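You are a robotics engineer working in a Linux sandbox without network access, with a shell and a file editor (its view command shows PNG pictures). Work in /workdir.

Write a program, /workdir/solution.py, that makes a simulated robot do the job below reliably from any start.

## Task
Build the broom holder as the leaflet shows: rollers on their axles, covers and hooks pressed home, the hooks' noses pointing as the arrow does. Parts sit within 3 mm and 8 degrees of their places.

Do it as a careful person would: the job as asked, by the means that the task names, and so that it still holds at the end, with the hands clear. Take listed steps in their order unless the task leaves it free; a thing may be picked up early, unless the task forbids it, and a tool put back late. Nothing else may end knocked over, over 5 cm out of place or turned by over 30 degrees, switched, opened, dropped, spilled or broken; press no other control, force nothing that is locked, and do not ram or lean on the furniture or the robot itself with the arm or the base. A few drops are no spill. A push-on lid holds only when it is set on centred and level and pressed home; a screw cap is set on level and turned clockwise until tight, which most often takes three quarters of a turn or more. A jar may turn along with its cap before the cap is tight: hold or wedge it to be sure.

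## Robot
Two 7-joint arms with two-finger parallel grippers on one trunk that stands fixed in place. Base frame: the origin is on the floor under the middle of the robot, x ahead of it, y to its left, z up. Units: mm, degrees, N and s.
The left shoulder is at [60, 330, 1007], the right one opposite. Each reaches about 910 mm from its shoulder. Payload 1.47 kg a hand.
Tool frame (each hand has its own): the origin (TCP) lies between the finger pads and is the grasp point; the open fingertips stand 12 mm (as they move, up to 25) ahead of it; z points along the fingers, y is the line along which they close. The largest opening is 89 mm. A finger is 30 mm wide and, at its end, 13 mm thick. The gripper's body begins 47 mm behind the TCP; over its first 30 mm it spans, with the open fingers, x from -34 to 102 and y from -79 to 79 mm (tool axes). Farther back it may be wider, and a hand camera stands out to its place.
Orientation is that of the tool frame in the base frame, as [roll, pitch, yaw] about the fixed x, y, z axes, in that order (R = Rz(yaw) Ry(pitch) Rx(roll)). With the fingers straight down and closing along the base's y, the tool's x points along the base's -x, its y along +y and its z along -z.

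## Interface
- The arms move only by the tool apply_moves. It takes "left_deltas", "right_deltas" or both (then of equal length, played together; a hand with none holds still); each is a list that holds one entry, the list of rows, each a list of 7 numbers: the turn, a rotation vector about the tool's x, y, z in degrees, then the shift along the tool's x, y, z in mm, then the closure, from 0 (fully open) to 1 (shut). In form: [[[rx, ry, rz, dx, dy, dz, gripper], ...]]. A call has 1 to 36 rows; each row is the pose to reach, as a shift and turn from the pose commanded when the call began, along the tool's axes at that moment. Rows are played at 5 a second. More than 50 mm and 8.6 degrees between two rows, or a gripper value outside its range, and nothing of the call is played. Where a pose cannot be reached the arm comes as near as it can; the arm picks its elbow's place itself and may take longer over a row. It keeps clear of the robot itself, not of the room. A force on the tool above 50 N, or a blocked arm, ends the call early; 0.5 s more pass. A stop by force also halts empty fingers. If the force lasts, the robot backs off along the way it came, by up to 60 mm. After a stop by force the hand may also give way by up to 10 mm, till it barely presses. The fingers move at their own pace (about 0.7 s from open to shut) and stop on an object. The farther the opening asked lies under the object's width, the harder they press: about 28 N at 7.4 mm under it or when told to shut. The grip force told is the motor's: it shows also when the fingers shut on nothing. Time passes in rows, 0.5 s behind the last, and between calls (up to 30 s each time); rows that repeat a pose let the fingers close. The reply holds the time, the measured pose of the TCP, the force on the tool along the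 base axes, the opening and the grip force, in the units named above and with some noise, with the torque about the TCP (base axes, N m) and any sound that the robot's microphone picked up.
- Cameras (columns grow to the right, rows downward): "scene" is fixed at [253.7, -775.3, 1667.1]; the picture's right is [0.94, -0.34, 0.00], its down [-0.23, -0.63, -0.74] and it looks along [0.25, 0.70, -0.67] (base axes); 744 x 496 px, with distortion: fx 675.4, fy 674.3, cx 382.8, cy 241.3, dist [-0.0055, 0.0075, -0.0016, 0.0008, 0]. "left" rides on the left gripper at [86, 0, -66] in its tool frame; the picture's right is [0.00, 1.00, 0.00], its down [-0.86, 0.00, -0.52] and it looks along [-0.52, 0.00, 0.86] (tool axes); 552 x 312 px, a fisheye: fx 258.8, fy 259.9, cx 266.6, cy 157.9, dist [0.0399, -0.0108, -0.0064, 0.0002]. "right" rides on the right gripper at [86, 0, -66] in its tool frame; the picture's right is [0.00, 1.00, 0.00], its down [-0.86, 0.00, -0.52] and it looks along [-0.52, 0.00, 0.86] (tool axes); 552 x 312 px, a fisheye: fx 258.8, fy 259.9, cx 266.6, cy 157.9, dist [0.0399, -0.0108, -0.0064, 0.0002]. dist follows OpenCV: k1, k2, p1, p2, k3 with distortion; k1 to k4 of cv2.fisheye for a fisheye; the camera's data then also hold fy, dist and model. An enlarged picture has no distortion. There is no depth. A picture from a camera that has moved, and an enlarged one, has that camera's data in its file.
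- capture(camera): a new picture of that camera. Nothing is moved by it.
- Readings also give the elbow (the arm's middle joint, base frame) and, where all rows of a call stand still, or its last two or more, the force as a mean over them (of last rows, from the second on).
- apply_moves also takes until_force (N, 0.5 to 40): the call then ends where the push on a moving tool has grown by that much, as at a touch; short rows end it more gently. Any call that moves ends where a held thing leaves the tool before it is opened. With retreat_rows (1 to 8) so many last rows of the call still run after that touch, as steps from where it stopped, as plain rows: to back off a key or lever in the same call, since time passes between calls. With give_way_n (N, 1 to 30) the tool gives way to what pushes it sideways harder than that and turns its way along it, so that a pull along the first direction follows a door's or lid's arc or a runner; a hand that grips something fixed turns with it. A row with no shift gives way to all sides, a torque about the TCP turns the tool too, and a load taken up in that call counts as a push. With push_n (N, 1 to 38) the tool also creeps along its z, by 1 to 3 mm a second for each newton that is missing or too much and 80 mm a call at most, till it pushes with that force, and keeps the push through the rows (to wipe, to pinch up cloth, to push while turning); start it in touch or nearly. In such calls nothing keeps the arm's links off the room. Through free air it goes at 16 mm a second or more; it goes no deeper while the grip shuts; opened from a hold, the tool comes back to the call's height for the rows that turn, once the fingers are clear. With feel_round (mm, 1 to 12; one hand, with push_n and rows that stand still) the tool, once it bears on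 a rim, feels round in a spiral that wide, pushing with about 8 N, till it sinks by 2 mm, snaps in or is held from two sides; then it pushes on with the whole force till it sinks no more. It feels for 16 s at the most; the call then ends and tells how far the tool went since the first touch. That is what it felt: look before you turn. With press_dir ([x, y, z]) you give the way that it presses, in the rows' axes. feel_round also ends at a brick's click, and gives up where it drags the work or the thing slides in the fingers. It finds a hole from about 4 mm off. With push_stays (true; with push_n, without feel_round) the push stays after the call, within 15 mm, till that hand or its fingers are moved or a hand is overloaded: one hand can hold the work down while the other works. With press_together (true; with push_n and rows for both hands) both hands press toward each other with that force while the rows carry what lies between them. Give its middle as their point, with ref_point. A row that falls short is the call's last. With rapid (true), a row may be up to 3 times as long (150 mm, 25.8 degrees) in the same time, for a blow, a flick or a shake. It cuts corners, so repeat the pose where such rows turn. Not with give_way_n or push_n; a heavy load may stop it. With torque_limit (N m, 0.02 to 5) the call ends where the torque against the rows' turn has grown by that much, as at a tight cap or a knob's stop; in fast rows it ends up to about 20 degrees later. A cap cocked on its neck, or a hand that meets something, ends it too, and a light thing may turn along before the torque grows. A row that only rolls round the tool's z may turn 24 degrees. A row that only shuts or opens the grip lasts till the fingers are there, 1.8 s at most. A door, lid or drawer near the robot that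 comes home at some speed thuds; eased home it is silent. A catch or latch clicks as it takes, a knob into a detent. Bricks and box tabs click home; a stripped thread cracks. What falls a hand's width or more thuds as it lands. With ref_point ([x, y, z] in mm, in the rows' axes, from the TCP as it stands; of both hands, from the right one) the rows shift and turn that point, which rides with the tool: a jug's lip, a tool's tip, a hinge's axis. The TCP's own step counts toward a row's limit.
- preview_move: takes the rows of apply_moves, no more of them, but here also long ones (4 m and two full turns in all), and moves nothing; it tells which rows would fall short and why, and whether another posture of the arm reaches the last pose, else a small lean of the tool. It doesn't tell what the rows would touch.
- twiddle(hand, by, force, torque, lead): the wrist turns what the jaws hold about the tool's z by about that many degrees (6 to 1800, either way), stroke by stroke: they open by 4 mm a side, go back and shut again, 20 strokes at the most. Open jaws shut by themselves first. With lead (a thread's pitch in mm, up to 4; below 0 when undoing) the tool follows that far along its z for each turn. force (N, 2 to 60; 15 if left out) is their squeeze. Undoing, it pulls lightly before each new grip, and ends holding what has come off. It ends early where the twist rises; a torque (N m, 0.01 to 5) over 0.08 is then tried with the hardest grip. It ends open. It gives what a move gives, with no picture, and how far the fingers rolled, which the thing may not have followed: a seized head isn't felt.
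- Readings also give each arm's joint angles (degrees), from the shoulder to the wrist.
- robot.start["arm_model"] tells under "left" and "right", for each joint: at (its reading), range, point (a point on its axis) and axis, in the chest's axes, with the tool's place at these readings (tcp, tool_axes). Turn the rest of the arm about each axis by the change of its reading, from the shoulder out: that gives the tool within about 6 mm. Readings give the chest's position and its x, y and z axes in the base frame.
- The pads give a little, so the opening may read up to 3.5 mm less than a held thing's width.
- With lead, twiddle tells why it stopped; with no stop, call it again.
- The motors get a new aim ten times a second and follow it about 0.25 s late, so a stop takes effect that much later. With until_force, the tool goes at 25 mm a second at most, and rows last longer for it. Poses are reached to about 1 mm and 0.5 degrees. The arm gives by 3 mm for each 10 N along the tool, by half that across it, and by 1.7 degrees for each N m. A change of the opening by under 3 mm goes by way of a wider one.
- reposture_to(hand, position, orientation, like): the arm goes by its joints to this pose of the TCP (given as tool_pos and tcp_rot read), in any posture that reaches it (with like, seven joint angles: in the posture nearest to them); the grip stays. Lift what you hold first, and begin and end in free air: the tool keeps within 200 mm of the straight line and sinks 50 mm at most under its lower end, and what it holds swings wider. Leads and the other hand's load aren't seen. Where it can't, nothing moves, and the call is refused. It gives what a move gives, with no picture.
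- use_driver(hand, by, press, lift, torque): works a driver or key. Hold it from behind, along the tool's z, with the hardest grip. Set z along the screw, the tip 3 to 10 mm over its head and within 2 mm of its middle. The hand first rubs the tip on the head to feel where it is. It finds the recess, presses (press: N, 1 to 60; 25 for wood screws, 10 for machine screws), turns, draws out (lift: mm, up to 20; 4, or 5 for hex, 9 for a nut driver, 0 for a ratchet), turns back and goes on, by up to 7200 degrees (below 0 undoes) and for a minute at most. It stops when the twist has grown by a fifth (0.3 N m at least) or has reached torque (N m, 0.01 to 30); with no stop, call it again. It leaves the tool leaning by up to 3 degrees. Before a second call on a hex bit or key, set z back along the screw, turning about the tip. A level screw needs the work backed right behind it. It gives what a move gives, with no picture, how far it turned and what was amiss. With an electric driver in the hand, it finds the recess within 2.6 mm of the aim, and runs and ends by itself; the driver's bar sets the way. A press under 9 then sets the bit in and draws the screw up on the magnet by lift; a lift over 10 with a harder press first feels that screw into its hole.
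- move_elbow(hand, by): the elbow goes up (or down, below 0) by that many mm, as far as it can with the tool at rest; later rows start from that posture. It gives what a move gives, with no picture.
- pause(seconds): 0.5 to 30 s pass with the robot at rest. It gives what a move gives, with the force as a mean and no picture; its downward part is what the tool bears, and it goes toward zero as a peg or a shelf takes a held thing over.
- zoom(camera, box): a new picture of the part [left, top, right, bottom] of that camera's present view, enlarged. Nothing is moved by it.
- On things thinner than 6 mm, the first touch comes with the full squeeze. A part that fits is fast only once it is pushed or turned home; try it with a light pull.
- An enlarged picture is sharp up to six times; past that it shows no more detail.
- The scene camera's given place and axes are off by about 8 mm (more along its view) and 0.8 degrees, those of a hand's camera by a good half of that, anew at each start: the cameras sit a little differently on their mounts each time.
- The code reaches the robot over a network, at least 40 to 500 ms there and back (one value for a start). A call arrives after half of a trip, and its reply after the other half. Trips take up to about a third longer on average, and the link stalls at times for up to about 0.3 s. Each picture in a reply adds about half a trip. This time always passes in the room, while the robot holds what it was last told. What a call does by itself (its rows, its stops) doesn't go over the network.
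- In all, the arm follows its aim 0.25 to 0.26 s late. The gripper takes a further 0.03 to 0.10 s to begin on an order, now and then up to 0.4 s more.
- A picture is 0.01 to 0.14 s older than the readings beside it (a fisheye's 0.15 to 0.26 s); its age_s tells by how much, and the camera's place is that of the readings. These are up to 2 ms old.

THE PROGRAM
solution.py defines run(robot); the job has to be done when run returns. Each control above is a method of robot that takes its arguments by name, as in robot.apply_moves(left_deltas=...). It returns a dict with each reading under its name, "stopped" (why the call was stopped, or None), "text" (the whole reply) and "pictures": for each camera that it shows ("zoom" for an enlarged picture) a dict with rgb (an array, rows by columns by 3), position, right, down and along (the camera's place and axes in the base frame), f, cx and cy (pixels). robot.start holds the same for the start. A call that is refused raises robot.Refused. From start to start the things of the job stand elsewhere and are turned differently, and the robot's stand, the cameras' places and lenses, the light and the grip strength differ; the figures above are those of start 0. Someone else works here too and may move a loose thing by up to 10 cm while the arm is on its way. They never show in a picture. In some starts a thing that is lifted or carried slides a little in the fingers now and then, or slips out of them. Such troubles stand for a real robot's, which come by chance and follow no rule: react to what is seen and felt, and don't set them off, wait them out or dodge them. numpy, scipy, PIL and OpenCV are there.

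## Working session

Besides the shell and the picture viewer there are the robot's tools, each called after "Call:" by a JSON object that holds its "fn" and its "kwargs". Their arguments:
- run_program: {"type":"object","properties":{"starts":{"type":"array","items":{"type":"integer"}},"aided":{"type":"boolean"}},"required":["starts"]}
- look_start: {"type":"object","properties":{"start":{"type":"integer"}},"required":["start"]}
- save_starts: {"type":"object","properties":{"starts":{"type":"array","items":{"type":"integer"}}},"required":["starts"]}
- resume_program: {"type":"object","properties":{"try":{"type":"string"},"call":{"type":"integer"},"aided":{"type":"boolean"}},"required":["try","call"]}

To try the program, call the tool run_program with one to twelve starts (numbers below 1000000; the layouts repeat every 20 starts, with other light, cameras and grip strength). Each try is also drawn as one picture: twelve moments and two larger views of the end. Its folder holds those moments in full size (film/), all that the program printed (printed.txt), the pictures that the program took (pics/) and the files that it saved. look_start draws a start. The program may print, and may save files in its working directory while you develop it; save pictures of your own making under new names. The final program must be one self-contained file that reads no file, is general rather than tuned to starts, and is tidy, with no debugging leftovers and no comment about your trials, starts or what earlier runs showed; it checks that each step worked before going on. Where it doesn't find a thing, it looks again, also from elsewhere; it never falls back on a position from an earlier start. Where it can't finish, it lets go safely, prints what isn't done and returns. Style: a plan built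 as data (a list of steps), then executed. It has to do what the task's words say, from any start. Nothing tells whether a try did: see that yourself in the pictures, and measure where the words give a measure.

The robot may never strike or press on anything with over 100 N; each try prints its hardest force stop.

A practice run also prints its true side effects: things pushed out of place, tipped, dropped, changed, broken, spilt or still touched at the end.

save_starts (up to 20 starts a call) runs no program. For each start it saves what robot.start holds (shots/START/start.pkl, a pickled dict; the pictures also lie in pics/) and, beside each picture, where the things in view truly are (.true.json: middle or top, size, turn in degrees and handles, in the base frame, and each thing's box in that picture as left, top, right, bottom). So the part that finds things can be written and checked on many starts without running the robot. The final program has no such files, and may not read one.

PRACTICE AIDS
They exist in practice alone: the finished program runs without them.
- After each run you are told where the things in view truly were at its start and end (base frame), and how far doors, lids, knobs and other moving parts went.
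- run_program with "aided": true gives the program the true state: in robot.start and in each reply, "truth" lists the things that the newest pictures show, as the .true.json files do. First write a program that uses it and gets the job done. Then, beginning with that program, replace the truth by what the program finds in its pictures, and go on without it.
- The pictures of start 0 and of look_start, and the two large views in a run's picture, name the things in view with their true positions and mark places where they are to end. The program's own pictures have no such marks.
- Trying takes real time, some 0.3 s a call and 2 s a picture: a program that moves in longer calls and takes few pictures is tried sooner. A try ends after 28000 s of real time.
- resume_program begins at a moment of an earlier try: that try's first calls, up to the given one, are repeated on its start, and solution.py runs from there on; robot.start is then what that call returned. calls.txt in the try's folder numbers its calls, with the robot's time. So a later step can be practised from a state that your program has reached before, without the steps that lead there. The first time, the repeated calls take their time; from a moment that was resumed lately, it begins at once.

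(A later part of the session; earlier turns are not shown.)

```bash
cd /workdir && cat src/20_rail.py src/25_parts.py src/30_bench.py
```

```text
# ---------------------------------------------------------------- pictures

CAMERA_MOUNT = shift(86, 0, -66) @ turn(Y, -31.1) @ turn(Z, 90)


class View:
    """An enlarged picture of a hand camera; hands are the poses and boxes of its own hand and the other."""

    def __init__(self, picture, arm, hands):
        self.rgb, self.f = picture["rgb"], picture["f"]
        self.centre = np.array([picture["cx"], picture["cy"]])
        self.arm, self.hands, self.tool, self.maps = arm, hands, hands[0][0], {}

    @property
    def pose(self):
        return self.tool @ self.arm.mount

    def project(self, points, camera=None):
        camera = self.pose if camera is None else camera
        p = (np.asarray(points) - camera[:3, 3]) @ camera[:3, :3]
        return p[..., :2] / np.maximum(p[..., 2:], 1) * self.f + self.centre

    def ray(self, pixels):
        p = (np.asarray(pixels, float) - self.centre) / self.f
        return unit(np.concatenate([p, np.ones_like(p[..., :1])], -1) @ self.pose[:3, :3].T)

    def on_level(self, pixels, height):
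        ray, eye = self.ray(pixels), self.pose[:3, 3]
        return eye + ray * (height - eye[2]) / np.minimum(ray[..., 2:], -0.05)

    def scale(self, point):
        """Pixels for each mm at that point."""
        camera = self.pose
        return self.f / max((point - camera[:3, 3]) @ camera[:3, 2], 1)

    def holds(self, pixels, border=2):
        size = np.array(self.rgb.shape[1::-1])
        return np.all((pixels > border) & (pixels < size - 1 - border), -1)

    def hides(self, points):
        """Whether a hand is in the way."""
        eye = self.pose[:3, 3]
        return np.any([boxes_hide(boxes, apply(inv(T), eye), apply(inv(T), points)) for T, boxes in self.hands], 0)

    def clear(self, pixels):
        """Whether these pixels are in the picture and look past the hands."""
        if "clear" not in self.maps:
            rays = self.ray(grid(*[np.arange(0, max(self.rgb.shape) + 8, 8.0)] * 2)[:, ::-1])
            free = ~self.hides(self.pose[:3, 3] + 400 * rays)
            self.maps["clear"] = cv2.erode(np.float32(free).reshape(int(len(free) ** 0.5), -1), np.ones((3, 3)))
        return self.holds(pixels) & (sample(self.maps["clear"], pixels / 8) > 0.5)

    def map(self, name):
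        if name not in self.maps:
            r, g, b = cv2.split(cv2.GaussianBlur(self.rgb.astype(np.float32), (0, 0), 0.6))
            self.maps[name] = MAPS[name](r, g, b)
            if name == "orange":    # bridges the glare on a roller's ribs
                kernel = cv2.getStructuringElement(cv2.MORPH_ELLIPSE, (2 * int(self.f / 120) + 1,) * 2)
                self.maps[name] = cv2.morphologyEx(self.maps[name], cv2.MORPH_CLOSE, kernel)
        return self.maps[name]


def slopes(r, g, b):
    grey = (r + g + b) / 24
    return cv2.merge([cv2.Sobel(grey, cv2.CV_32F, 1, 0), cv2.Sobel(grey, cv2.CV_32F, 0, 1)])


MAPS = {
    "slopes": slopes,
    "colours": lambda r, g, b: cv2.merge([r, g, b]),
    "wood": lambda r, g, b: np.clip((r - b) / (r + b + 10) / 0.12 - 0.4, 0, 1) * (r > 0.97 * g),
    "grey": lambda r, g, b: np.clip(2 - np.ptp([r, g, b], axis=0) / (g + 10) / 0.2, 0, 1),
    "green": lambda r, g, b: (2 * g - r - b) / (g + 8),
    "orange": lambda r, g, b: 2.6 * (r - g) / (r + 35),
}
LEVELS = {"green": 0.6, "orange": 0.8}


# ---------------------------------------------------------------- finding the rail

def ring_edges(radius, z):
    a = np.radians(np.arange(0, 360, 12))
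    return np.c_[radius * np.cos(a), radius * np.sin(a), 0 * a + z, -np.sin(a), np.cos(a), 0 * a]


def polygon_edges(corners, z, count=8):
    corners = np.c_[corners, np.full(len(corners), z)]
    return np.array([np.r_[a + u * (b - a), unit(b - a)] for a, b in zip(corners, np.roll(corners, -1, 0))
                     for u in np.linspace(0.15, 0.85, count)])


def square_edges(half, z):
    return polygon_edges(half * np.array([[1, 1], [-1, 1], [-1, -1], [1, -1]]), z)


# The rail's frame lies on the board under its middle, with x along the arrow.
# A mark is a point of the rail and the edges round it (places and directions).
Mark = namedtuple("Mark", "point edges")
TUBE_EDGES = np.vstack([ring_edges(5.7, 0), ring_edges(4.4, 0), ring_edges(3.2, -1.3)])
SQUARE_EDGES = np.vstack([square_edges(8.1, 0), square_edges(5.4, 0), square_edges(4.15, -1.3)])
MARKS = ([Mark(np.array([x, y, 32.0]), TUBE_EDGES) for y in (33, -99) for x in (22, -6)]
         + [Mark(np.array([-26.0, y, 19.8]), SQUARE_EDGES) for y in (124, 0, -124)]
         + [Mark(np.array([24.3, 0.2, 8.3]), polygon_edges([[8.3, 0], [-4.3, 9.2], [-4.3, -9.2]], 0, 20))])
Sighting = namedtuple("Sighting", "view point pixel score")
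RAIL_SLACK, MOUNT_SLACK = (30, 30, 30, 0.1, 0.1, 10), (4, 4, 4, 0.4, 0.4, 0.4)


def rough_rail(views, height):
    """The pose of a grey strip of the rail's size amid wood, and how well it matches."""
    xs, ys = np.arange(300, 1000, 2.0), np.arange(-600, 600, 2.0)
    points = grid(xs, ys, [height + 8])
    sums, count = np.zeros((2, len(points)), np.float32), np.full(len(points), 1e-3, np.float32)
    for view in views:
        pixels = view.project(points)
        seen = view.clear(pixels)
        sums += [sample(view.map(name), pixels) * seen for name in ("wood", "grey")]
        count += seen
    wood, grey = (sums / count).reshape(2, len(xs), len(ys))
    cells = grid(*[np.arange(-160, 161, 2.0)] * 2, [0])
    best = (-1, None)
    for yaw in range(-90, 90, 3):
        beyond = (np.abs(apply(turn(Z, -yaw), cells)[:, :2]) - [40, 140]).max(1).reshape(161, 161)
        inside, rim = (beyond < -2).astype(np.float32), ((beyond > 2) & (beyond < 16)).astype(np.float32)
        match = (cv2.filter2D(grey * (1 - wood), -1, inside / inside.sum(), borderType=cv2.BORDER_CONSTANT)
                 * cv2.filter2D(wood, -1, rim / rim.sum(), borderType=cv2.BORDER_CONSTANT))
        i, j = np.unravel_index(match.argmax(), match.shape)
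        if match[i, j] > best[0]:
            best = (match[i, j], shift(xs[i], ys[j], height) @ turn(Z, yaw))
    return best[1], best[0]


def mark_scores(view, rail, mark, offsets):
    """How well the picture's edges follow a mark's, for each offset in pixels."""
    points = apply(rail, mark.point + mark.edges[:, :3])
    pixels = view.project(points)
    along = unit(view.project(points + 0.1 * mark.edges[:, 3:] @ rail[:3, :3].T) - pixels).astype(np.float32)
    g = sample(view.map("slopes"), pixels + offsets[:, None])
    across = np.abs(g[..., 0] * along[:, 1] - g[..., 1] * along[:, 0])
    lengthwise = np.abs(g[..., 0] * along[:, 0] + g[..., 1] * along[:, 1])
    return (np.sqrt(across + 1) - np.sqrt(lengthwise + 1)).mean(1)


def sight_marks(view, rail, reach, marks=MARKS):
    """Finds the marks up to reach mm from where they are expected: first as one pattern, then each."""
    marks = [m for m in marks if view.holds(view.project(apply(rail, m.point + m.edges[:, :3]))).all()]
    if not marks:
        return []
    pixels = view.project(apply(rail, [m.point for m in marks]))
    scale = view.scale(apply(rail, np.mean([m.point for m in marks], 0)))
    span = int(reach * scale) + 2
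    steps = np.arange(-span, span + 1.0)
    offsets = grid(steps, steps)
    maps = [cv2.dilate(np.minimum(mark_scores(view, rail, m, offsets), 1.5).reshape(len(steps), -1)
                       .astype(np.float32), np.ones((3, 3))) for m in marks]
    arms = pixels - pixels.mean(0)
    best = (-np.inf, None)
    for grow, spin in grid(*[np.linspace(-1, 1, 2 * (span // 4) + 3) * reach / 250] * 2):
        spread = grow * arms + spin * arms[:, ::-1] * [-1, 1]
        total = sum(sample(m, (offsets + d + span)[:, ::-1]) for m, d in zip(maps, spread))
        if total.max() > best[0]:
            best = (total.max(), offsets[total.argmax()] + spread)
    found = []
    for mark, pixel, offset in zip(marks, pixels, best[1]):
        for width, count in ((max(3, scale), 13), (0.5, 11)):
            near = offset + grid(*[np.linspace(-width, width, count)] * 2)
            scores = mark_scores(view, rail, mark, near)
            offset = near[scores.argmax()]
        if scores.max() > 1.2:
            found.append(Sighting(view, mark.point, pixel + offset, scores.max()))
    return found


def fit_rail(sightings, rail, mount, rail_slack, mount_slack):
    """The rail's pose and the camera's mount that explain the sightings, and their misses in mm."""
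    tools = np.array([s.view.tool for s in sightings])
    points = np.array([s.point for s in sightings])
    seen = np.array([(s.pixel - s.view.centre) / s.view.f for s in sightings])

    def misses(x):
        cameras = tools @ mount @ nudge(x[6:])
        p = np.einsum("nji,nj->ni", cameras[:, :3, :3], apply(rail @ nudge(x), points) - cameras[:, :3, 3])
        return (p[:, :2] / p[:, 2:] - seen) * 250

    def residuals(x, soft):
        miss = misses(x) / 0.25
        weight = (1 + np.sum(miss ** 2, 1, keepdims=True) / soft ** 2) ** -0.4
        return np.r_[(miss * weight).ravel(), x / np.r_[rail_slack, mount_slack]]

    x = np.zeros(12)
    for soft in (20, 2):
        x = least_squares(residuals, x, args=(soft,), method="lm").x
    return rail @ nudge(x), mount @ nudge(x[6:]), np.linalg.norm(misses(x), axis=1)


# ---------------------------------------------------------------- finding parts

Fit = namedtuple("Fit", "shape pose support miss")


def soft_mask(view, colour, centre):
    """How surely each pixel shows a part of that colour, judged against the surroundings of centre."""
    tint, scale = view.map(colour), view.scale(centre)
    around = sample(tint, view.project(centre) + scale * grid(*[np.arange(-40, 41, 2.0)] * 2))
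    peak = np.percentile(around, 97)
    level = np.clip((peak + max(np.median(around), 0.2)) / 2, *{"green": (0.5, 0.75), "orange": (0.6, 1.05)}[colour])
    return np.clip((tint - level) / 0.3 + 0.5, 0, 1)


def contrast(shape, rotations, middles, views, masks, gap):
    """For each pose, how much more of the part's colour lies just inside its outline than outside."""
    total = np.zeros(middles.shape[:2])
    for view, mask in zip(views, masks):
        camera = view.pose
        entry = np.argmax((unit(middles[:, 0] - camera[:3, 3])[:, None] @ rotations)[:, 0] @ shape.DIRECTIONS.T, 1)
        ring = (shape.rings[entry] - shape.middle) @ rotations.transpose(0, 2, 1) + middles[:, :1]
        normals = shape.ring_normals[entry] @ rotations.transpose(0, 2, 1)
        pixels = view.project(middles)
        offsets = (pixels - pixels[:, :1])[:, :, None].astype(np.float32)
        inner, outer = (sample(mask, view.project(ring + side * gap * normals).astype(np.float32)[:, None] + offsets)
                        for side in (-1, 1))
        total += (inner - 0.8 * outer - 0.2).mean(2) * shape.ring_lengths[entry, None] ** 0.5
    return total / len(views)


def guesses(shape, views, masks, centre, ground, spread):
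    """The few most promising poses of a part that rests near centre."""
    blurred = [cv2.GaussianBlur(m, (0, 0), 1.5 * v.scale(centre)) for v, m in zip(views, masks)]
    rotations = shape.attitudes
    below = -((shape.vertices - shape.middle) @ rotations[:, 2].T).min(0)
    offsets = grid(*[np.arange(-spread, spread + 1, 5.0)] * 2, [0])
    middles = np.r_[centre[:2], ground] + offsets + below[:, None, None] * Z
    scores = contrast(shape, rotations, middles, views, blurred, 2.5)
    top = np.argsort(-scores.max(1))[:40]
    rotations, middles = rotations[top], middles[top, scores[top].argmax(1)]
    rng = np.random.default_rng(0)
    sharp = [cv2.GaussianBlur(m, (0, 0), 0.6 * v.scale(centre)) for v, m in zip(views, masks)]
    for k, size in enumerate(0.84 ** np.arange(14)):
        steps = rng.normal(size=(len(rotations), 30, 6)) * size * [2.5, 2.5, 4, 0.15, 0.15, 0.15]
        steps[:, 0] = 0
        trials = Rotation.from_rotvec(steps[..., 3:].reshape(-1, 3)).as_matrix() @ np.repeat(rotations, 30, 0)
        places = (middles[:, None] + steps[..., :3]).reshape(-1, 1, 3)
        scores = contrast(shape, trials, places, views, blurred if k < 6 else sharp, 2.5 if k < 6 else 1.2)
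        scores = scores.reshape(-1, 30)
        rank = np.argsort(-scores.max(1))[:max(12, 40 - 4 * k)]
        best = (scores.argmax(1) + 30 * np.arange(len(scores)))[rank]
        rotations, middles = trials[best], places[best, 0]
    poses = []
    for R, middle in zip(rotations, middles):
        T = pose(R, middle - R @ shape.middle)
        if all(apart(shape, T, other) > 5 for other in poses):
            poses.append(T)
    return poses[:3]


def apart(shape, A, B):
    """The farthest that a point of the part moves from pose A to pose B."""
    if shape.round:
        tilt = angle(A[:3, 2], B[:3, 2])
        return np.linalg.norm(apply(A, shape.middle) - apply(B, shape.middle)) + min(tilt, 180 - tilt) / 4
    return np.linalg.norm(apply(A, shape.vertices) - apply(B, shape.vertices), axis=1).max()


def find_edges(shape, T, view, bench, reach):
    """Outline points, their normals, the edge found along each normal, and its strength."""
    scale = view.scale(apply(T, shape.middle))
    points, normals = outline(shape.pieces, lambda p: view.project(apply(T, p)), 1.5 * scale)
    pixels = view.project(apply(T, points))
    keep = view.holds(pixels, 4) & ~view.hides(apply(T, points)) & ~bench.hides(view.pose[:3, 3], apply(T, points))
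    points, normals, pixels = points[keep], normals[keep], pixels[keep]
    pitch = max(0.5, 0.12 * scale)
    side, half = max(3, int(1.2 * scale / pitch)), max(3, int(reach * scale / pitch))
    at = np.arange(-half - side, half + side + 1) * pitch
    lines = pixels[:, None] + at[:, None] * normals[:, None]
    sums = np.cumsum(np.clip(sample(view.map(shape.colour), lines), 0.1, 1.3), 1)
    inner, outer = (sums[:, side:-side] - sums[:, :-2 * side]) / side, (sums[:, 2 * side:] - sums[:, side:-side]) / side
    colours = np.sqrt(sample(view.map("colours"), lines))
    sharp = np.linalg.norm(colours[:, side + 2:len(at) - side + 2] - colours[:, side - 2:-side - 2], axis=2)
    strength = np.clip(inner - outer, 0, 0.6) * np.clip((inner - 0.3) / 0.3, 0, 1) * np.sqrt(sharp)
    at = at[side:-side]
    ranked = strength * np.exp(-0.3 * (at / at[-1]) ** 2)
    weights = np.maximum(ranked - 0.8 * ranked.max(1, keepdims=True), 0) + 1e-9
    weights *= np.abs(np.arange(len(at)) - ranked.argmax(1)[:, None]) < 4
    offset = weights @ at / weights.sum(1)
    return points, normals, pixels + offset[:, None] * normals, np.minimum(strength.max(1) / 0.2, 1), offset / scale


def refine(shape, T, views, bench, slack=(30, 30, 30, 40, 40, 40), frame=None, reaches=(4, 3, 2, 1.2, 1.2)):
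    """Fits the part's outline to the pictures' edges; slack is how far it may stray along frame's axes."""
    frame = pose(place=apply(T, shape.middle)) if frame is None else frame
    local, x = inv(frame) @ T, np.zeros(6)
    for reach in reaches:
        found = [find_edges(shape, frame @ nudge(x) @ local, view, bench, reach) for view in views]
        cameras = [view.pose for view in views]
        scales = [view.scale(apply(T, shape.middle)) for view in views]
        strength = np.concatenate([f[3] for f in found])

        def misses(step):
            P = frame @ nudge(step) @ local
            return np.concatenate([np.sum((v.project(apply(P, f[0]), c) - f[2]) * f[1], 1) / s
                                   for v, c, s, f in zip(views, cameras, scales, found)])

        miss = misses(x)
        J = np.array([misses(x + 0.01 * d) - miss for d in np.eye(6)]).T / 0.01
        step, stiffness = np.zeros(6), np.diag(1 / np.square(slack))
        for _ in range(4):
            w = strength ** 2 / (1 + ((miss + J @ step) / (0.25 * reach)) ** 2) / 0.6 ** 2
            step = -np.linalg.solve(J.T * w @ J + stiffness, J.T @ (w * miss) + stiffness @ x)
        x = x + step
    miss = np.abs(misses(x))
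    if len(miss) < 20:
        return Fit(shape, T, 0.0, 9.9)
    return Fit(shape, frame @ nudge(x) @ local, np.mean(strength * np.exp(-(miss / 0.8) ** 2)),
               np.sum(strength * miss) / (strength.sum() + 1e-6))


# ---------------------------------------------------------------- the bench

TABLE = -12.0
KIT = [  # x range, y range and top of each box, in the rail's frame
    (-155, 65, -370, 370, 0),                                                           # board
    (-53, 53, -88, 88, 6), (-25, 25, -153, 153, 6),                                     # frame round the rail
    (-39, 25, 195, 255, 14), (-39, 25, 280, 340, 14), (-30, -3, -345, -195, 14),        # wooden stands
    (-40, 40, -140, 140, 8),                                                            # rail
    *[(-34, -18, y - 8, y + 8, 20) for y in (124, 0, -124)],                            # sockets
    *[(x - 5, x + 5, y - 5, y + 5, 32) for x in (22, -6) for y in (33, -99)],           # tubes
    *[(5, 11, y - 3, y + 3, 30) for y in (53.5, -78.5)],                                # axles
    *[(-18, 34, y - 7, y + 6, 32) for y in (94, -38)]]                                  # walls
SEARCHED = np.array([(-200, -500, TABLE + 2), (122, 500, 44)])


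def carve(views, colour, rail, region, pitch, known):
    """The cells of a region (rail's frame) that show a colour in the pictures, apart from known parts."""
    cells = grid(*[np.arange(a, b, pitch) for a, b in zip(*region)])
    shown, bare = np.zeros((2, len(cells)), np.int8)
    for view in views:
        mask = np.float32(view.map(colour) > LEVELS[colour])
        explained = np.zeros_like(mask)
        for fit in known:
            grow = 2 * int(1.5 * view.scale(fit.pose[:3, 3]) + 1) + 1
            for piece in fit.shape.pieces:
                hull = cv2.convexHull(view.project(apply(fit.pose, piece)).astype(np.int32))
                cv2.polylines(cv2.fillConvexPoly(explained, hull, 1), [hull], True, 1, grow)
        alive = np.flatnonzero(bare < 2)
        pixels = view.project(apply(rail, cells[alive]))
        clear = view.clear(pixels)
        shown[alive] += clear & (sample(mask * (1 - explained), pixels) > 0.3)
        bare[alive] += clear & (sample(cv2.dilate(mask, np.ones((3, 3))), pixels) < 0.3)
    return cells[(shown >= 2) & (3 * bare <= shown - 1)]


class Bench:
    """What stands on the table, as maps of heights in the rail's frame with 1 mm cells."""
    CORNER, SIZE = np.array([-350, -750]), (750, 1500)

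    def __init__(self, rail):
        self.rail, self.mounted = rail, []
        self.loose = {colour: np.zeros((0, 3)) for colour in LEVELS}
        self.kit = np.full(self.SIZE, TABLE, np.float32)
        for *sides, top in KIT:
            x0, x1, y0, y1 = np.round(sides - np.repeat(self.CORNER, 2)).astype(int)
            self.kit[x0:x1 + 1, y0:y1 + 1] = np.maximum(self.kit[x0:x1 + 1, y0:y1 + 1], top)
        self.floor = cv2.erode(np.minimum(self.kit, 0), np.ones((9, 9)))
        x, y = np.indices(self.SIZE) + self.CORNER[:, None, None]
        # The leaflet and the baskets stand behind the board: the hands stay in front of this slope.
        self.backdrop = np.float32(np.clip(2 * (x - 105 + np.clip(y - 400, 0, 50)), TABLE, np.where(y < 40, 280, 120)))
        self.update()

    def update(self):
        def stamped(image, things):
            image, points = image.copy(), np.vstack([np.zeros((0, 3)), *things])
            np.maximum.at(image, tuple(np.round(points[:, :2] - self.CORNER).astype(int).T), points[:, 2])
            return image

        def grown(image, radius):
            return cv2.dilate(image, cv2.getStructuringElement(cv2.MORPH_ELLIPSE, (2 * radius + 1,) * 2))

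        built = stamped(self.kit, [apply(inv(self.rail) @ fit.pose, fit.shape.skin) for fit in self.mounted])
        self.built = cv2.morphologyEx(built, cv2.MORPH_CLOSE, np.ones((3, 3)))
        heights = stamped(self.built, [points + Z for points in self.loose.values()])
        self.tight = grown(heights, 2)
        self.easy = np.maximum(grown(heights, 5), self.backdrop)
        self.wide = np.maximum(grown(heights, 11), self.backdrop)

    def height_over(self, heights, points):
        """How high points of the rail's frame are above a map."""
        cells = np.clip(points[..., :2] - self.CORNER + 0.5, 0, np.array(self.SIZE) - 1).astype(int)
        return points[..., 2] - heights[cells[..., 0], cells[..., 1]]

    def hides(self, eye, points):
        """Whether the kit or a mounted part stands between an eye and the points."""
        eye, points = apply(inv(self.rail), eye), apply(inv(self.rail), points)
        rays = points[..., None, :] + unit(eye - points)[..., None, :] * np.arange(1, 60, 2.0)[:, None]
        return np.any(self.height_over(self.built, rays) < -1.5, axis=-1)

    def room(self, heights, poses, points):
        """For each pose, how far above a map the lowest of the points that it carries is."""
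        poses = inv(self.rail) @ poses
        return np.concatenate([self.height_over(heights, apply(poses[i:i + 200], points)).min(1)
                               for i in range(0, len(poses), 200)] + [[]])

    def note_loose(self, views, region, pitch, known=()):
        """Renews what is known of the loose things in a region."""
        for colour, old in self.loose.items():
            cells = carve(views, colour, self.rail, region, pitch, self.mounted + list(known))
            cells = cells[self.height_over(self.kit, cells) > 1]
            outside = np.any((old[:, :2] < region[0, :2]) | (old[:, :2] > region[1, :2]), axis=1)
            self.loose[colour] = np.vstack([old[outside], cells])
        self.update()

    def spots(self, colour):
        """The middles (rail's frame) and areas of the loose things of a colour."""
        points = self.loose[colour]
        cells = tuple(np.round(points[:, :2] - self.CORNER).astype(int).T)
        plan = np.zeros(self.SIZE, np.uint8)
        plan[cells] = 1
        _, labels, stats, _ = cv2.connectedComponentsWithStats(cv2.dilate(plan, np.ones((5, 5))))
        return [(points[labels[cells] == i].mean(0), area) for i, area in enumerate(stats[:, 4]) if i and area > 150]
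```

```bash
cd /workdir && cat src/40_arm.py src/50_plan.py
```

```text
# ---------------------------------------------------------------- the arms

class Setback(Exception):
    """A move or a check did not come out as it should."""


class Arm:
    def __init__(self, robot, readings, name):
        self.robot, self.readings, self.name = robot, readings, name
        chest = pose(np.transpose(readings["chest axes"]), readings["chest position"])
        self.shoulder = apply(chest, readings["arm_model"][name]["point"][0])
        self.side = 1 if name == "left" else -1
        self.parking = moved(leaning(0, 20), self.shoulder + [320, 100 * self.side, 0])
        self.mount, self.closure = CAMERA_MOUNT, 0.0
        self.other = None
        self.load = None    # the Fit of the held part, in the tool's frame

    def read(self, what):
        return self.readings[f"{self.name}_{what}"]

    @property
    def tool(self):
        return pose(Rotation.from_euler("xyz", self.read("tcp_rot"), degrees=True).as_matrix(), self.read("tool_pos"))

    @property
    def opening(self):
        return float(np.clip(self.read("grip_width"), 0, FULL_OPENING))

    @property
    def boxes(self):
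        return hand_boxes(self.opening, self.opening)

    def posture(self, tools):
        """For a stack of tool poses: lean (rotation vectors), bearing, the wrist's twist and its stretch."""
        lean = swing(-Z, tools[:, :3, 2])
        flange = tools[:, :3, 3] - 247 * tools[:, :3, 2] - self.shoulder
        bearing = np.arctan2(flange[:, 1], flange[:, 0])
        rotation = Rotation.from_rotvec(lean)
        x = rotation.apply(tools[:, :3, 0], inverse=True)
        twist = (np.arctan2(x[:, 1], x[:, 0]) - bearing + np.pi) % (2 * np.pi) - np.pi
        wrist = flange - 76 * rotation.apply(unit(flange * [1, 1, 0]))
        return lean, np.degrees(bearing), np.degrees(twist), np.linalg.norm(wrist, axis=1)

    def effort(self, tools, steepest=62):
        """How awkward the poses are for this arm; infinite where out of reach."""
        lean, bearing, twist, stretch = self.posture(tools)
        lean = np.degrees(np.linalg.norm(lean, axis=1))
        cost = ((np.maximum(stretch - 560, 0) / 50) ** 2 + (np.maximum(330 - stretch, 0) / 70) ** 2
                + (twist / 120) ** 4 + (lean / 55) ** 2)
        return np.where((stretch < 622) & (stretch > 240) & (np.abs(twist) < 145) & (lean < steepest), cost, np.inf)

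    def way(self, start, target, pace):
        """Poses from start to target that turn the wrist the way round that it can go."""
        lean, bearing, twist, _ = self.posture(np.array([start, target]))
        yaw = bearing + twist
        turning = np.hypot(np.degrees(np.linalg.norm(lean[1] - lean[0])), yaw[1] - yaw[0])
        count = int(max(np.linalg.norm((target - start)[:3, 3]) / pace, turning / pace * 5)) + 2
        u = np.linspace(0, 1, count)[:, None]
        rotations = Rotation.from_rotvec(lean[0] + u * (lean[1] - lean[0])).as_matrix()
        return np.array([pose(R @ leaning(a, 0)[:3, :3], p) for R, a, p in zip(
            rotations, np.linspace(*yaw, count), np.linspace(start[:3, 3], target[:3, 3], count))])

    def play(self, targets, opening=None, pace=45, hold=2, **options):
        """Goes straight through the poses; tells why it was stopped, if it was."""
        if opening is not None:
            self.closure = float(np.clip(1 - opening / FULL_OPENING, 0, 1))
        here, steps = self.tool, []
        for target in targets:
            step = step_of(inv(here) @ target)
            count = int(max(np.linalg.norm(step[:3]) / pace, np.linalg.norm(step[3:]) / 8.2)) + 1
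            steps += [here @ nudge(step * (k + 1) / count) for k in range(count)]
            here = target
        now, later = (steps + [here] * hold, []) if len(steps) + hold <= 36 else (steps[:30], steps[30:])
        rows = [[*np.roll(step_of(inv(self.tool) @ T), 3).tolist(), self.closure] for T in now]
        reply = self.robot.apply_moves(**{self.name + "_deltas": [rows]}, **options)
        self.readings.update(reply)
        if later and not reply["stopped"] and self.miss(now[-1]) < 15:
            return self.play(later, None, pace, hold, **options)
        return reply["stopped"]

    def miss(self, target):
        """How far the tool is from a pose, a degree counting as a mm."""
        return np.linalg.norm(step_of(inv(self.tool) @ target))

    def settle(self, target, pace=10):
        for _ in range(4):
            if self.play([target], pace=pace) or self.miss(target) < 0.9:
                break
        if self.miss(target) > 3:
            raise Setback(f"the {self.name} hand does not get to its place")

    def reposture(self, target):
        angles = Rotation.from_matrix(target[:3, :3]).as_euler("xyz", degrees=True)
        try:
            self.readings.update(self.robot.reposture_to(
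                hand=self.name, position=target[:3, 3].tolist(), orientation=angles.tolist()))
        except self.robot.Refused as refusal:
            raise Setback(f"the {self.name} arm does not reach") from refusal

    def grip(self, opening):
        self.play([self.tool], opening, hold=4)

    def look(self, point=None, radius=0):
        """An enlarged picture round a point, or of the middle of all that the camera sees."""
        lens = self.readings["lenses"][self.name]
        height, width = lens["rgb"].shape[:2]
        middle, half = np.array([width, height]) / 2, height / 2
        if point is not None:
            p = apply(inv(self.tool @ self.mount), point)
            off_axis = np.radians(angle(p, Z))
            middle = [lens["cx"], lens["cy"]] + lens["f"] * off_axis * (1 + lens["dist"][0] * off_axis ** 2) * unit(p[:2])
            half = np.clip(lens["f"] * radius / np.linalg.norm(p), 46, height / 2)
            middle = np.clip(middle, half, [width - half, height - half])
        box = [int(round(v)) for v in (*(middle - half), *(middle + half))]
        picture = self.robot.zoom(camera=self.name, box=box)["pictures"]["zoom"]
        return View(picture, self, [(arm.tool, arm.boxes) for arm in (self, self.other)])

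    def aimed(self, point, distance, yaw, lean, up=5, aside=0):
        """The tool's pose that shows a point so many degrees above and beside the picture's middle."""
        ray = unit(np.array([np.tan(np.radians(aside)), -np.tan(np.radians(up)), 1]))
        attitude = leaning(yaw, lean)
        return moved(attitude, point - apply(attitude @ CAMERA_MOUNT, distance * ray))

    def bearing(self, point):
        return np.degrees(np.arctan2(*(point - self.shoulder)[1::-1]))


# ---------------------------------------------------------------- grasps

Grasp = namedtuple("Grasp", "tool width cost")
SPARE = 12.0    # by how much the fingers open beyond a part's width


def grasps(closing, approach, width, points, leans, inset=7.0, cost=0.0, signs=(1, -1)):
    """Tool poses in a part's frame that put the pads, inset from their leading corner, on a point.

    Each point is x, y, z and its extra cost."""
    found = []
    for sign, (*point, extra), lean in itertools.product(signs, points, leans):
        y = sign * closing
        aside = np.clip(lean / 4, -8, 8) * (abs(lean) < 70)
        tool = (pose(np.c_[np.cross(y, approach), y, approach], point) @ turn(Y, lean)
                @ shift(aside, 0, inset - fingertips(width)))
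        found.append(Grasp(tool, width, cost + extra))
    return found


def resting(shape, attitudes, yaws):
    """Poses of a part that stands on the origin."""
    poses = [turn(Z, yaw) @ attitude @ shift(*-shape.middle) for attitude in attitudes for yaw in yaws]
    return [moved(T, -Z * apply(T, shape.vertices)[:, 2].min()) for T in poses]


class Kind:
    """How a kind of part may be held, laid down and put in.

    Only the seating grasps hold it well enough to put it in; twins are the poses in which it looks the same.
    It meets the rail entry mm above its seat, may be let go at the lifts, and is pressed home at a point."""

    def __init__(self, shape, seating, others, twins, rests, entry, lifts, press):
        self.shape, self.grasps, self.seating = shape, seating + others, len(seating)
        self.twins, self.rests = np.array(twins), np.array(rests)
        self.entry, self.lifts, self.press = entry, lifts, press
        self.tools = np.array([g.tool for g in self.grasps])
        self.widths, self.costs = np.array([[g.width, g.cost] for g in self.grasps]).T

    def pairs(self):
        """Which two grasps can be on the part at once."""
        boxes = [hand_boxes(w, w + SPARE) for w in self.widths]
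        skins = np.array([apply(T, box_skin(b[:8], 12)[::3]) for T, b in zip(self.tools, boxes)], object)
        return np.array([[box_distance(b, apply(inv(T), np.asarray(s, float))).min() > 4 for s in skins]
                         for T, b in zip(self.tools, boxes)])


ROLLER_FLIP = shift(*ROLLER.middle) @ turn(X, 180) @ shift(*-ROLLER.middle)
ROLLERS = Kind(
    ROLLER,
    grasps(Y, -Z, 25, [(0, 0, 13, 0), (0, 0, 17, 0.6), (0, 0, 21.5, 2.5)], (0, 15, 30, 45, 55, -15, -30, -45), signs=[1]),
    grasps(Y, -Z, 25, [(0, 0, 11, 0)], (70, 90, -70), signs=[1]) + grasps(Z, X, 22, [(0, 0, 11, 1), (-5, 0, 11, 2)], [0]),
    [turn(Z, spin) @ flip for spin in range(0, 360, 15) for flip in (np.eye(4), ROLLER_FLIP)],
    resting(ROLLER, [np.eye(4)], [0]) + resting(ROLLER, [turn(Y, 90)], (0, 45, 90, 135)),
    entry=22.5, lifts=(1, 5, 9, 12), press=None)
COVER_LEANS = (0, 12, 25, 38, -12, -25, -38)
COVERS = Kind(
    COVER,
    grasps(X, -Z, 46, [(0, 7, 4, 0), (0, 7, 7, 0.5), (0, 0, 5, 0.6), (0, 0, 9, 2), (0, 14, 8, 1.5)], COVER_LEANS, 5)
    + grasps(Y, -Z, 41, [(0, 11.5, 6, 0.5), (0, 11.5, 9, 2)], COVER_LEANS, 5),
    grasps(X, Z, 46, [(0, 7, 2, 0.5)], (0, 20, 38, -20, -38), 5),
    [np.eye(4)], resting(COVER, [turn(X, -16.8)], range(0, 360, 30)),
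    entry=9.0, lifts=(0, 3), press=(0, 3, 10))
HOOKS = Kind(
    HOOK,
    grasps(Y, -Z, 12, [(3, 0, 41, 0), (3, 0, 44, 1)], (0, 15, 28, 40, -15, -28, -40)),
    [g for side in (Y, -Y) for g in
     grasps(X, side, 14, [(0, 0, 10, 0), (0, 0, 2, 1), (0, -2 * side[1], 19, 1)], (0, 15, 30, -15, -30), 4)
     + grasps(X, side, 25, [(8.2, 0, 40, 3)], (0, 25, -25), 4)]
    + [g for side in (X, -X) for g in grasps(Y, side, 14, [(0, 0, 10, 0.5)], (0, 30, -30), 4)],
    [np.eye(4)], resting(HOOK, [turn(X, 92.3), turn(X, -92.3)], range(0, 360, 45)),
    entry=10.0, lifts=(0, 3), press=(2, 0, 46.5))


def way_in(tools):
    """The direction, nearest to straight down, along which the fingers slide past a part."""
    closing = tools[..., :3, 1]
    return unit(closing * closing[..., 2:] - Z)


@functools.cache
def hand_skin(width):
    """Points on the fingers' ends and on the rest of a hand that opens round a part."""
    boxes = hand_boxes(width, width + SPARE * (width > 0))
    return box_skin(boxes[:2], 4.5), np.vstack([box_skin(boxes[2:-1], 16), box_skin(boxes[-1:], 30)])


def risk(bench, tools, width):
    """How near the hand comes to things at these poses; infinite where it would touch."""
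    fingers, body = hand_skin(width)
    cost = np.full(len(tools), np.inf)
    i = np.flatnonzero(bench.room(bench.tight, tools, np.vstack([fingers[::9], body[::9]])) > 1)
    above = tools[i].copy()
    above[:, :3, 3] -= 12 * way_in(above)
    near = np.minimum(bench.room(bench.tight, tools[i], fingers), bench.room(bench.tight, above, fingers))
    far, easy = bench.room(bench.wide, tools[i], body), bench.room(bench.easy, tools[i], fingers)
    cost[i] = np.where((near > 1) & (far > 4),
                       np.maximum(2.5 - near, 0) / 2 + np.maximum(15 - far, 0) / 8 + 1.0 * (easy < 0), np.inf)
    return cost


# ---------------------------------------------------------------- routes

# A route takes a part from where it lies: an arm picks it with the tool at pick, may hand it to the other
# arm with the part at meeting, and the last arm to hold it leaves it at end, which is its seat or a rest.
Hold = namedtuple("Hold", "arm grasp")
Route = namedtuple("Route", "cost first pick meeting last end seated")


class Planner:
    def __init__(self, bench, arms, kind):
        self.bench, self.arms, self.kind = bench, arms, kind

    def table(self, places, twins=None, steepest=62):
        """The cost of holding the part at each place, by place, arm and grasp; and the twin to use."""
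        kind = self.kind
        twins = kind.twins if twins is None else twins
        tools = np.asarray(places)[:, None, None] @ twins[:, None] @ kind.tools
        shape, tools = tools.shape[:3], tools.reshape(-1, 4, 4)
        cost = np.array([arm.effort(tools, steepest) for arm in self.arms])
        widths = np.broadcast_to(kind.widths, shape).ravel()
        for width in set(kind.widths):
            i = np.flatnonzero((widths == width) & np.isfinite(cost).any(0))
            cost[:, i] += risk(self.bench, tools[i], width)
        cost = cost.reshape(2, *shape).transpose(1, 0, 3, 2)
        return cost.min(3), cost.argmin(3)

    def free_places(self):
        """Places on the board in front of the rail with nothing near."""
        bench = self.bench
        spots = grid([-100], np.arange(-300, 301, 20.0), [0])
        poses = np.array([moved(bench.rail, bench.rail[:3, :3] @ s) for s in spots])
        free = [bench.room(bench.tight, poses, grid(np.arange(-40, 41, 4.0), np.arange(-r, r + 1, 4.0), [0])) > -1
                for r in (56, 44, 32)]
        score = np.sum(free, 0) - np.abs(spots[:, 1]) / 1000
        chosen = []
        for i in np.argsort(-score):
            if score[i] > 0.5 and all(abs(spots[i, 1] - spots[j, 1]) > 70 for j in chosen):
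                chosen.append(i)
        return poses[chosen[:5]]

    def meetings(self):
        """Poses in the air, low over the board, at which one hand may take the part from the other."""
        shape = self.kind.shape
        middle = apply(self.bench.rail, [-70, 0, 85]) * [1, 0.5, 1]
        return np.array([pose(R, middle - R @ shape.middle) for R in Rotation.random(700, random_state=0).as_matrix()])

    def route(self, place, seat, shunned):
        """The best way to bring the part from its place to the seat, or to a rest from which it can go on."""
        kind, same = self.kind, np.eye(4)[None]
        picks, pick_twins = self.table([place])
        picks = picks[0] + kind.costs + shunned
        seats = np.array([seat @ shift(z=lift) for lift in kind.lifts])
        puts, put_twins = self.table(seats, steepest=57)
        puts = puts + np.array(kind.lifts)[:, None, None] / 8
        to_seat = puts.min(0) + kind.costs
        to_seat[:, kind.seating:] = np.inf
        ways = [to_seat]
        if (picks + to_seat).min() > 4:
            meetings = self.meetings()
            air = self.table(meetings, same, 70)[0]
            takes = np.where(kind.pairs, (air + to_seat)[:, ::-1, None], np.inf)
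            handed = air + takes.min(3) + (2 if kind is HOOKS else 9)
            ways.append(handed.min(0))
            rests = (self.free_places()[:, None] @ kind.rests).reshape(-1, 4, 4)
            if len(rests) and (picks + np.min(ways, 0)).min() > 7:
                lays, lay_twins = self.table(rests @ shift())
                onward = (lays + kind.costs + np.min(ways, 0)).min((1, 2))
                laid = lays + onward[:, None, None] + 3
                ways.append(laid.min(0))
        total = picks + np.array(ways)
        how, a, g = np.unravel_index(total.argmin(), total.shape)
        if not np.isfinite(total.min()):
            return None
        first, held = Hold(self.arms[a], g), place @ kind.twins[pick_twins[0, a, g]]
        if how == 2:
            r = laid[:, a, g].argmin()
            return Route(total.min(), first, held, None, first, rests[r] @ kind.twins[lay_twins[r, a, g]], False)
        meeting = None
        if how == 1:
            m = handed[:, a, g].argmin()
            meeting, a, g = meetings[m], 1 - a, takes[m, a, g].argmin()
        lift = puts[:, a, g].argmin()
        return Route(total.min(), first, held, meeting, Hold(self.arms[a], g),
                     seats[lift] @ kind.twins[put_twins[lift, a, g]], True)
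```

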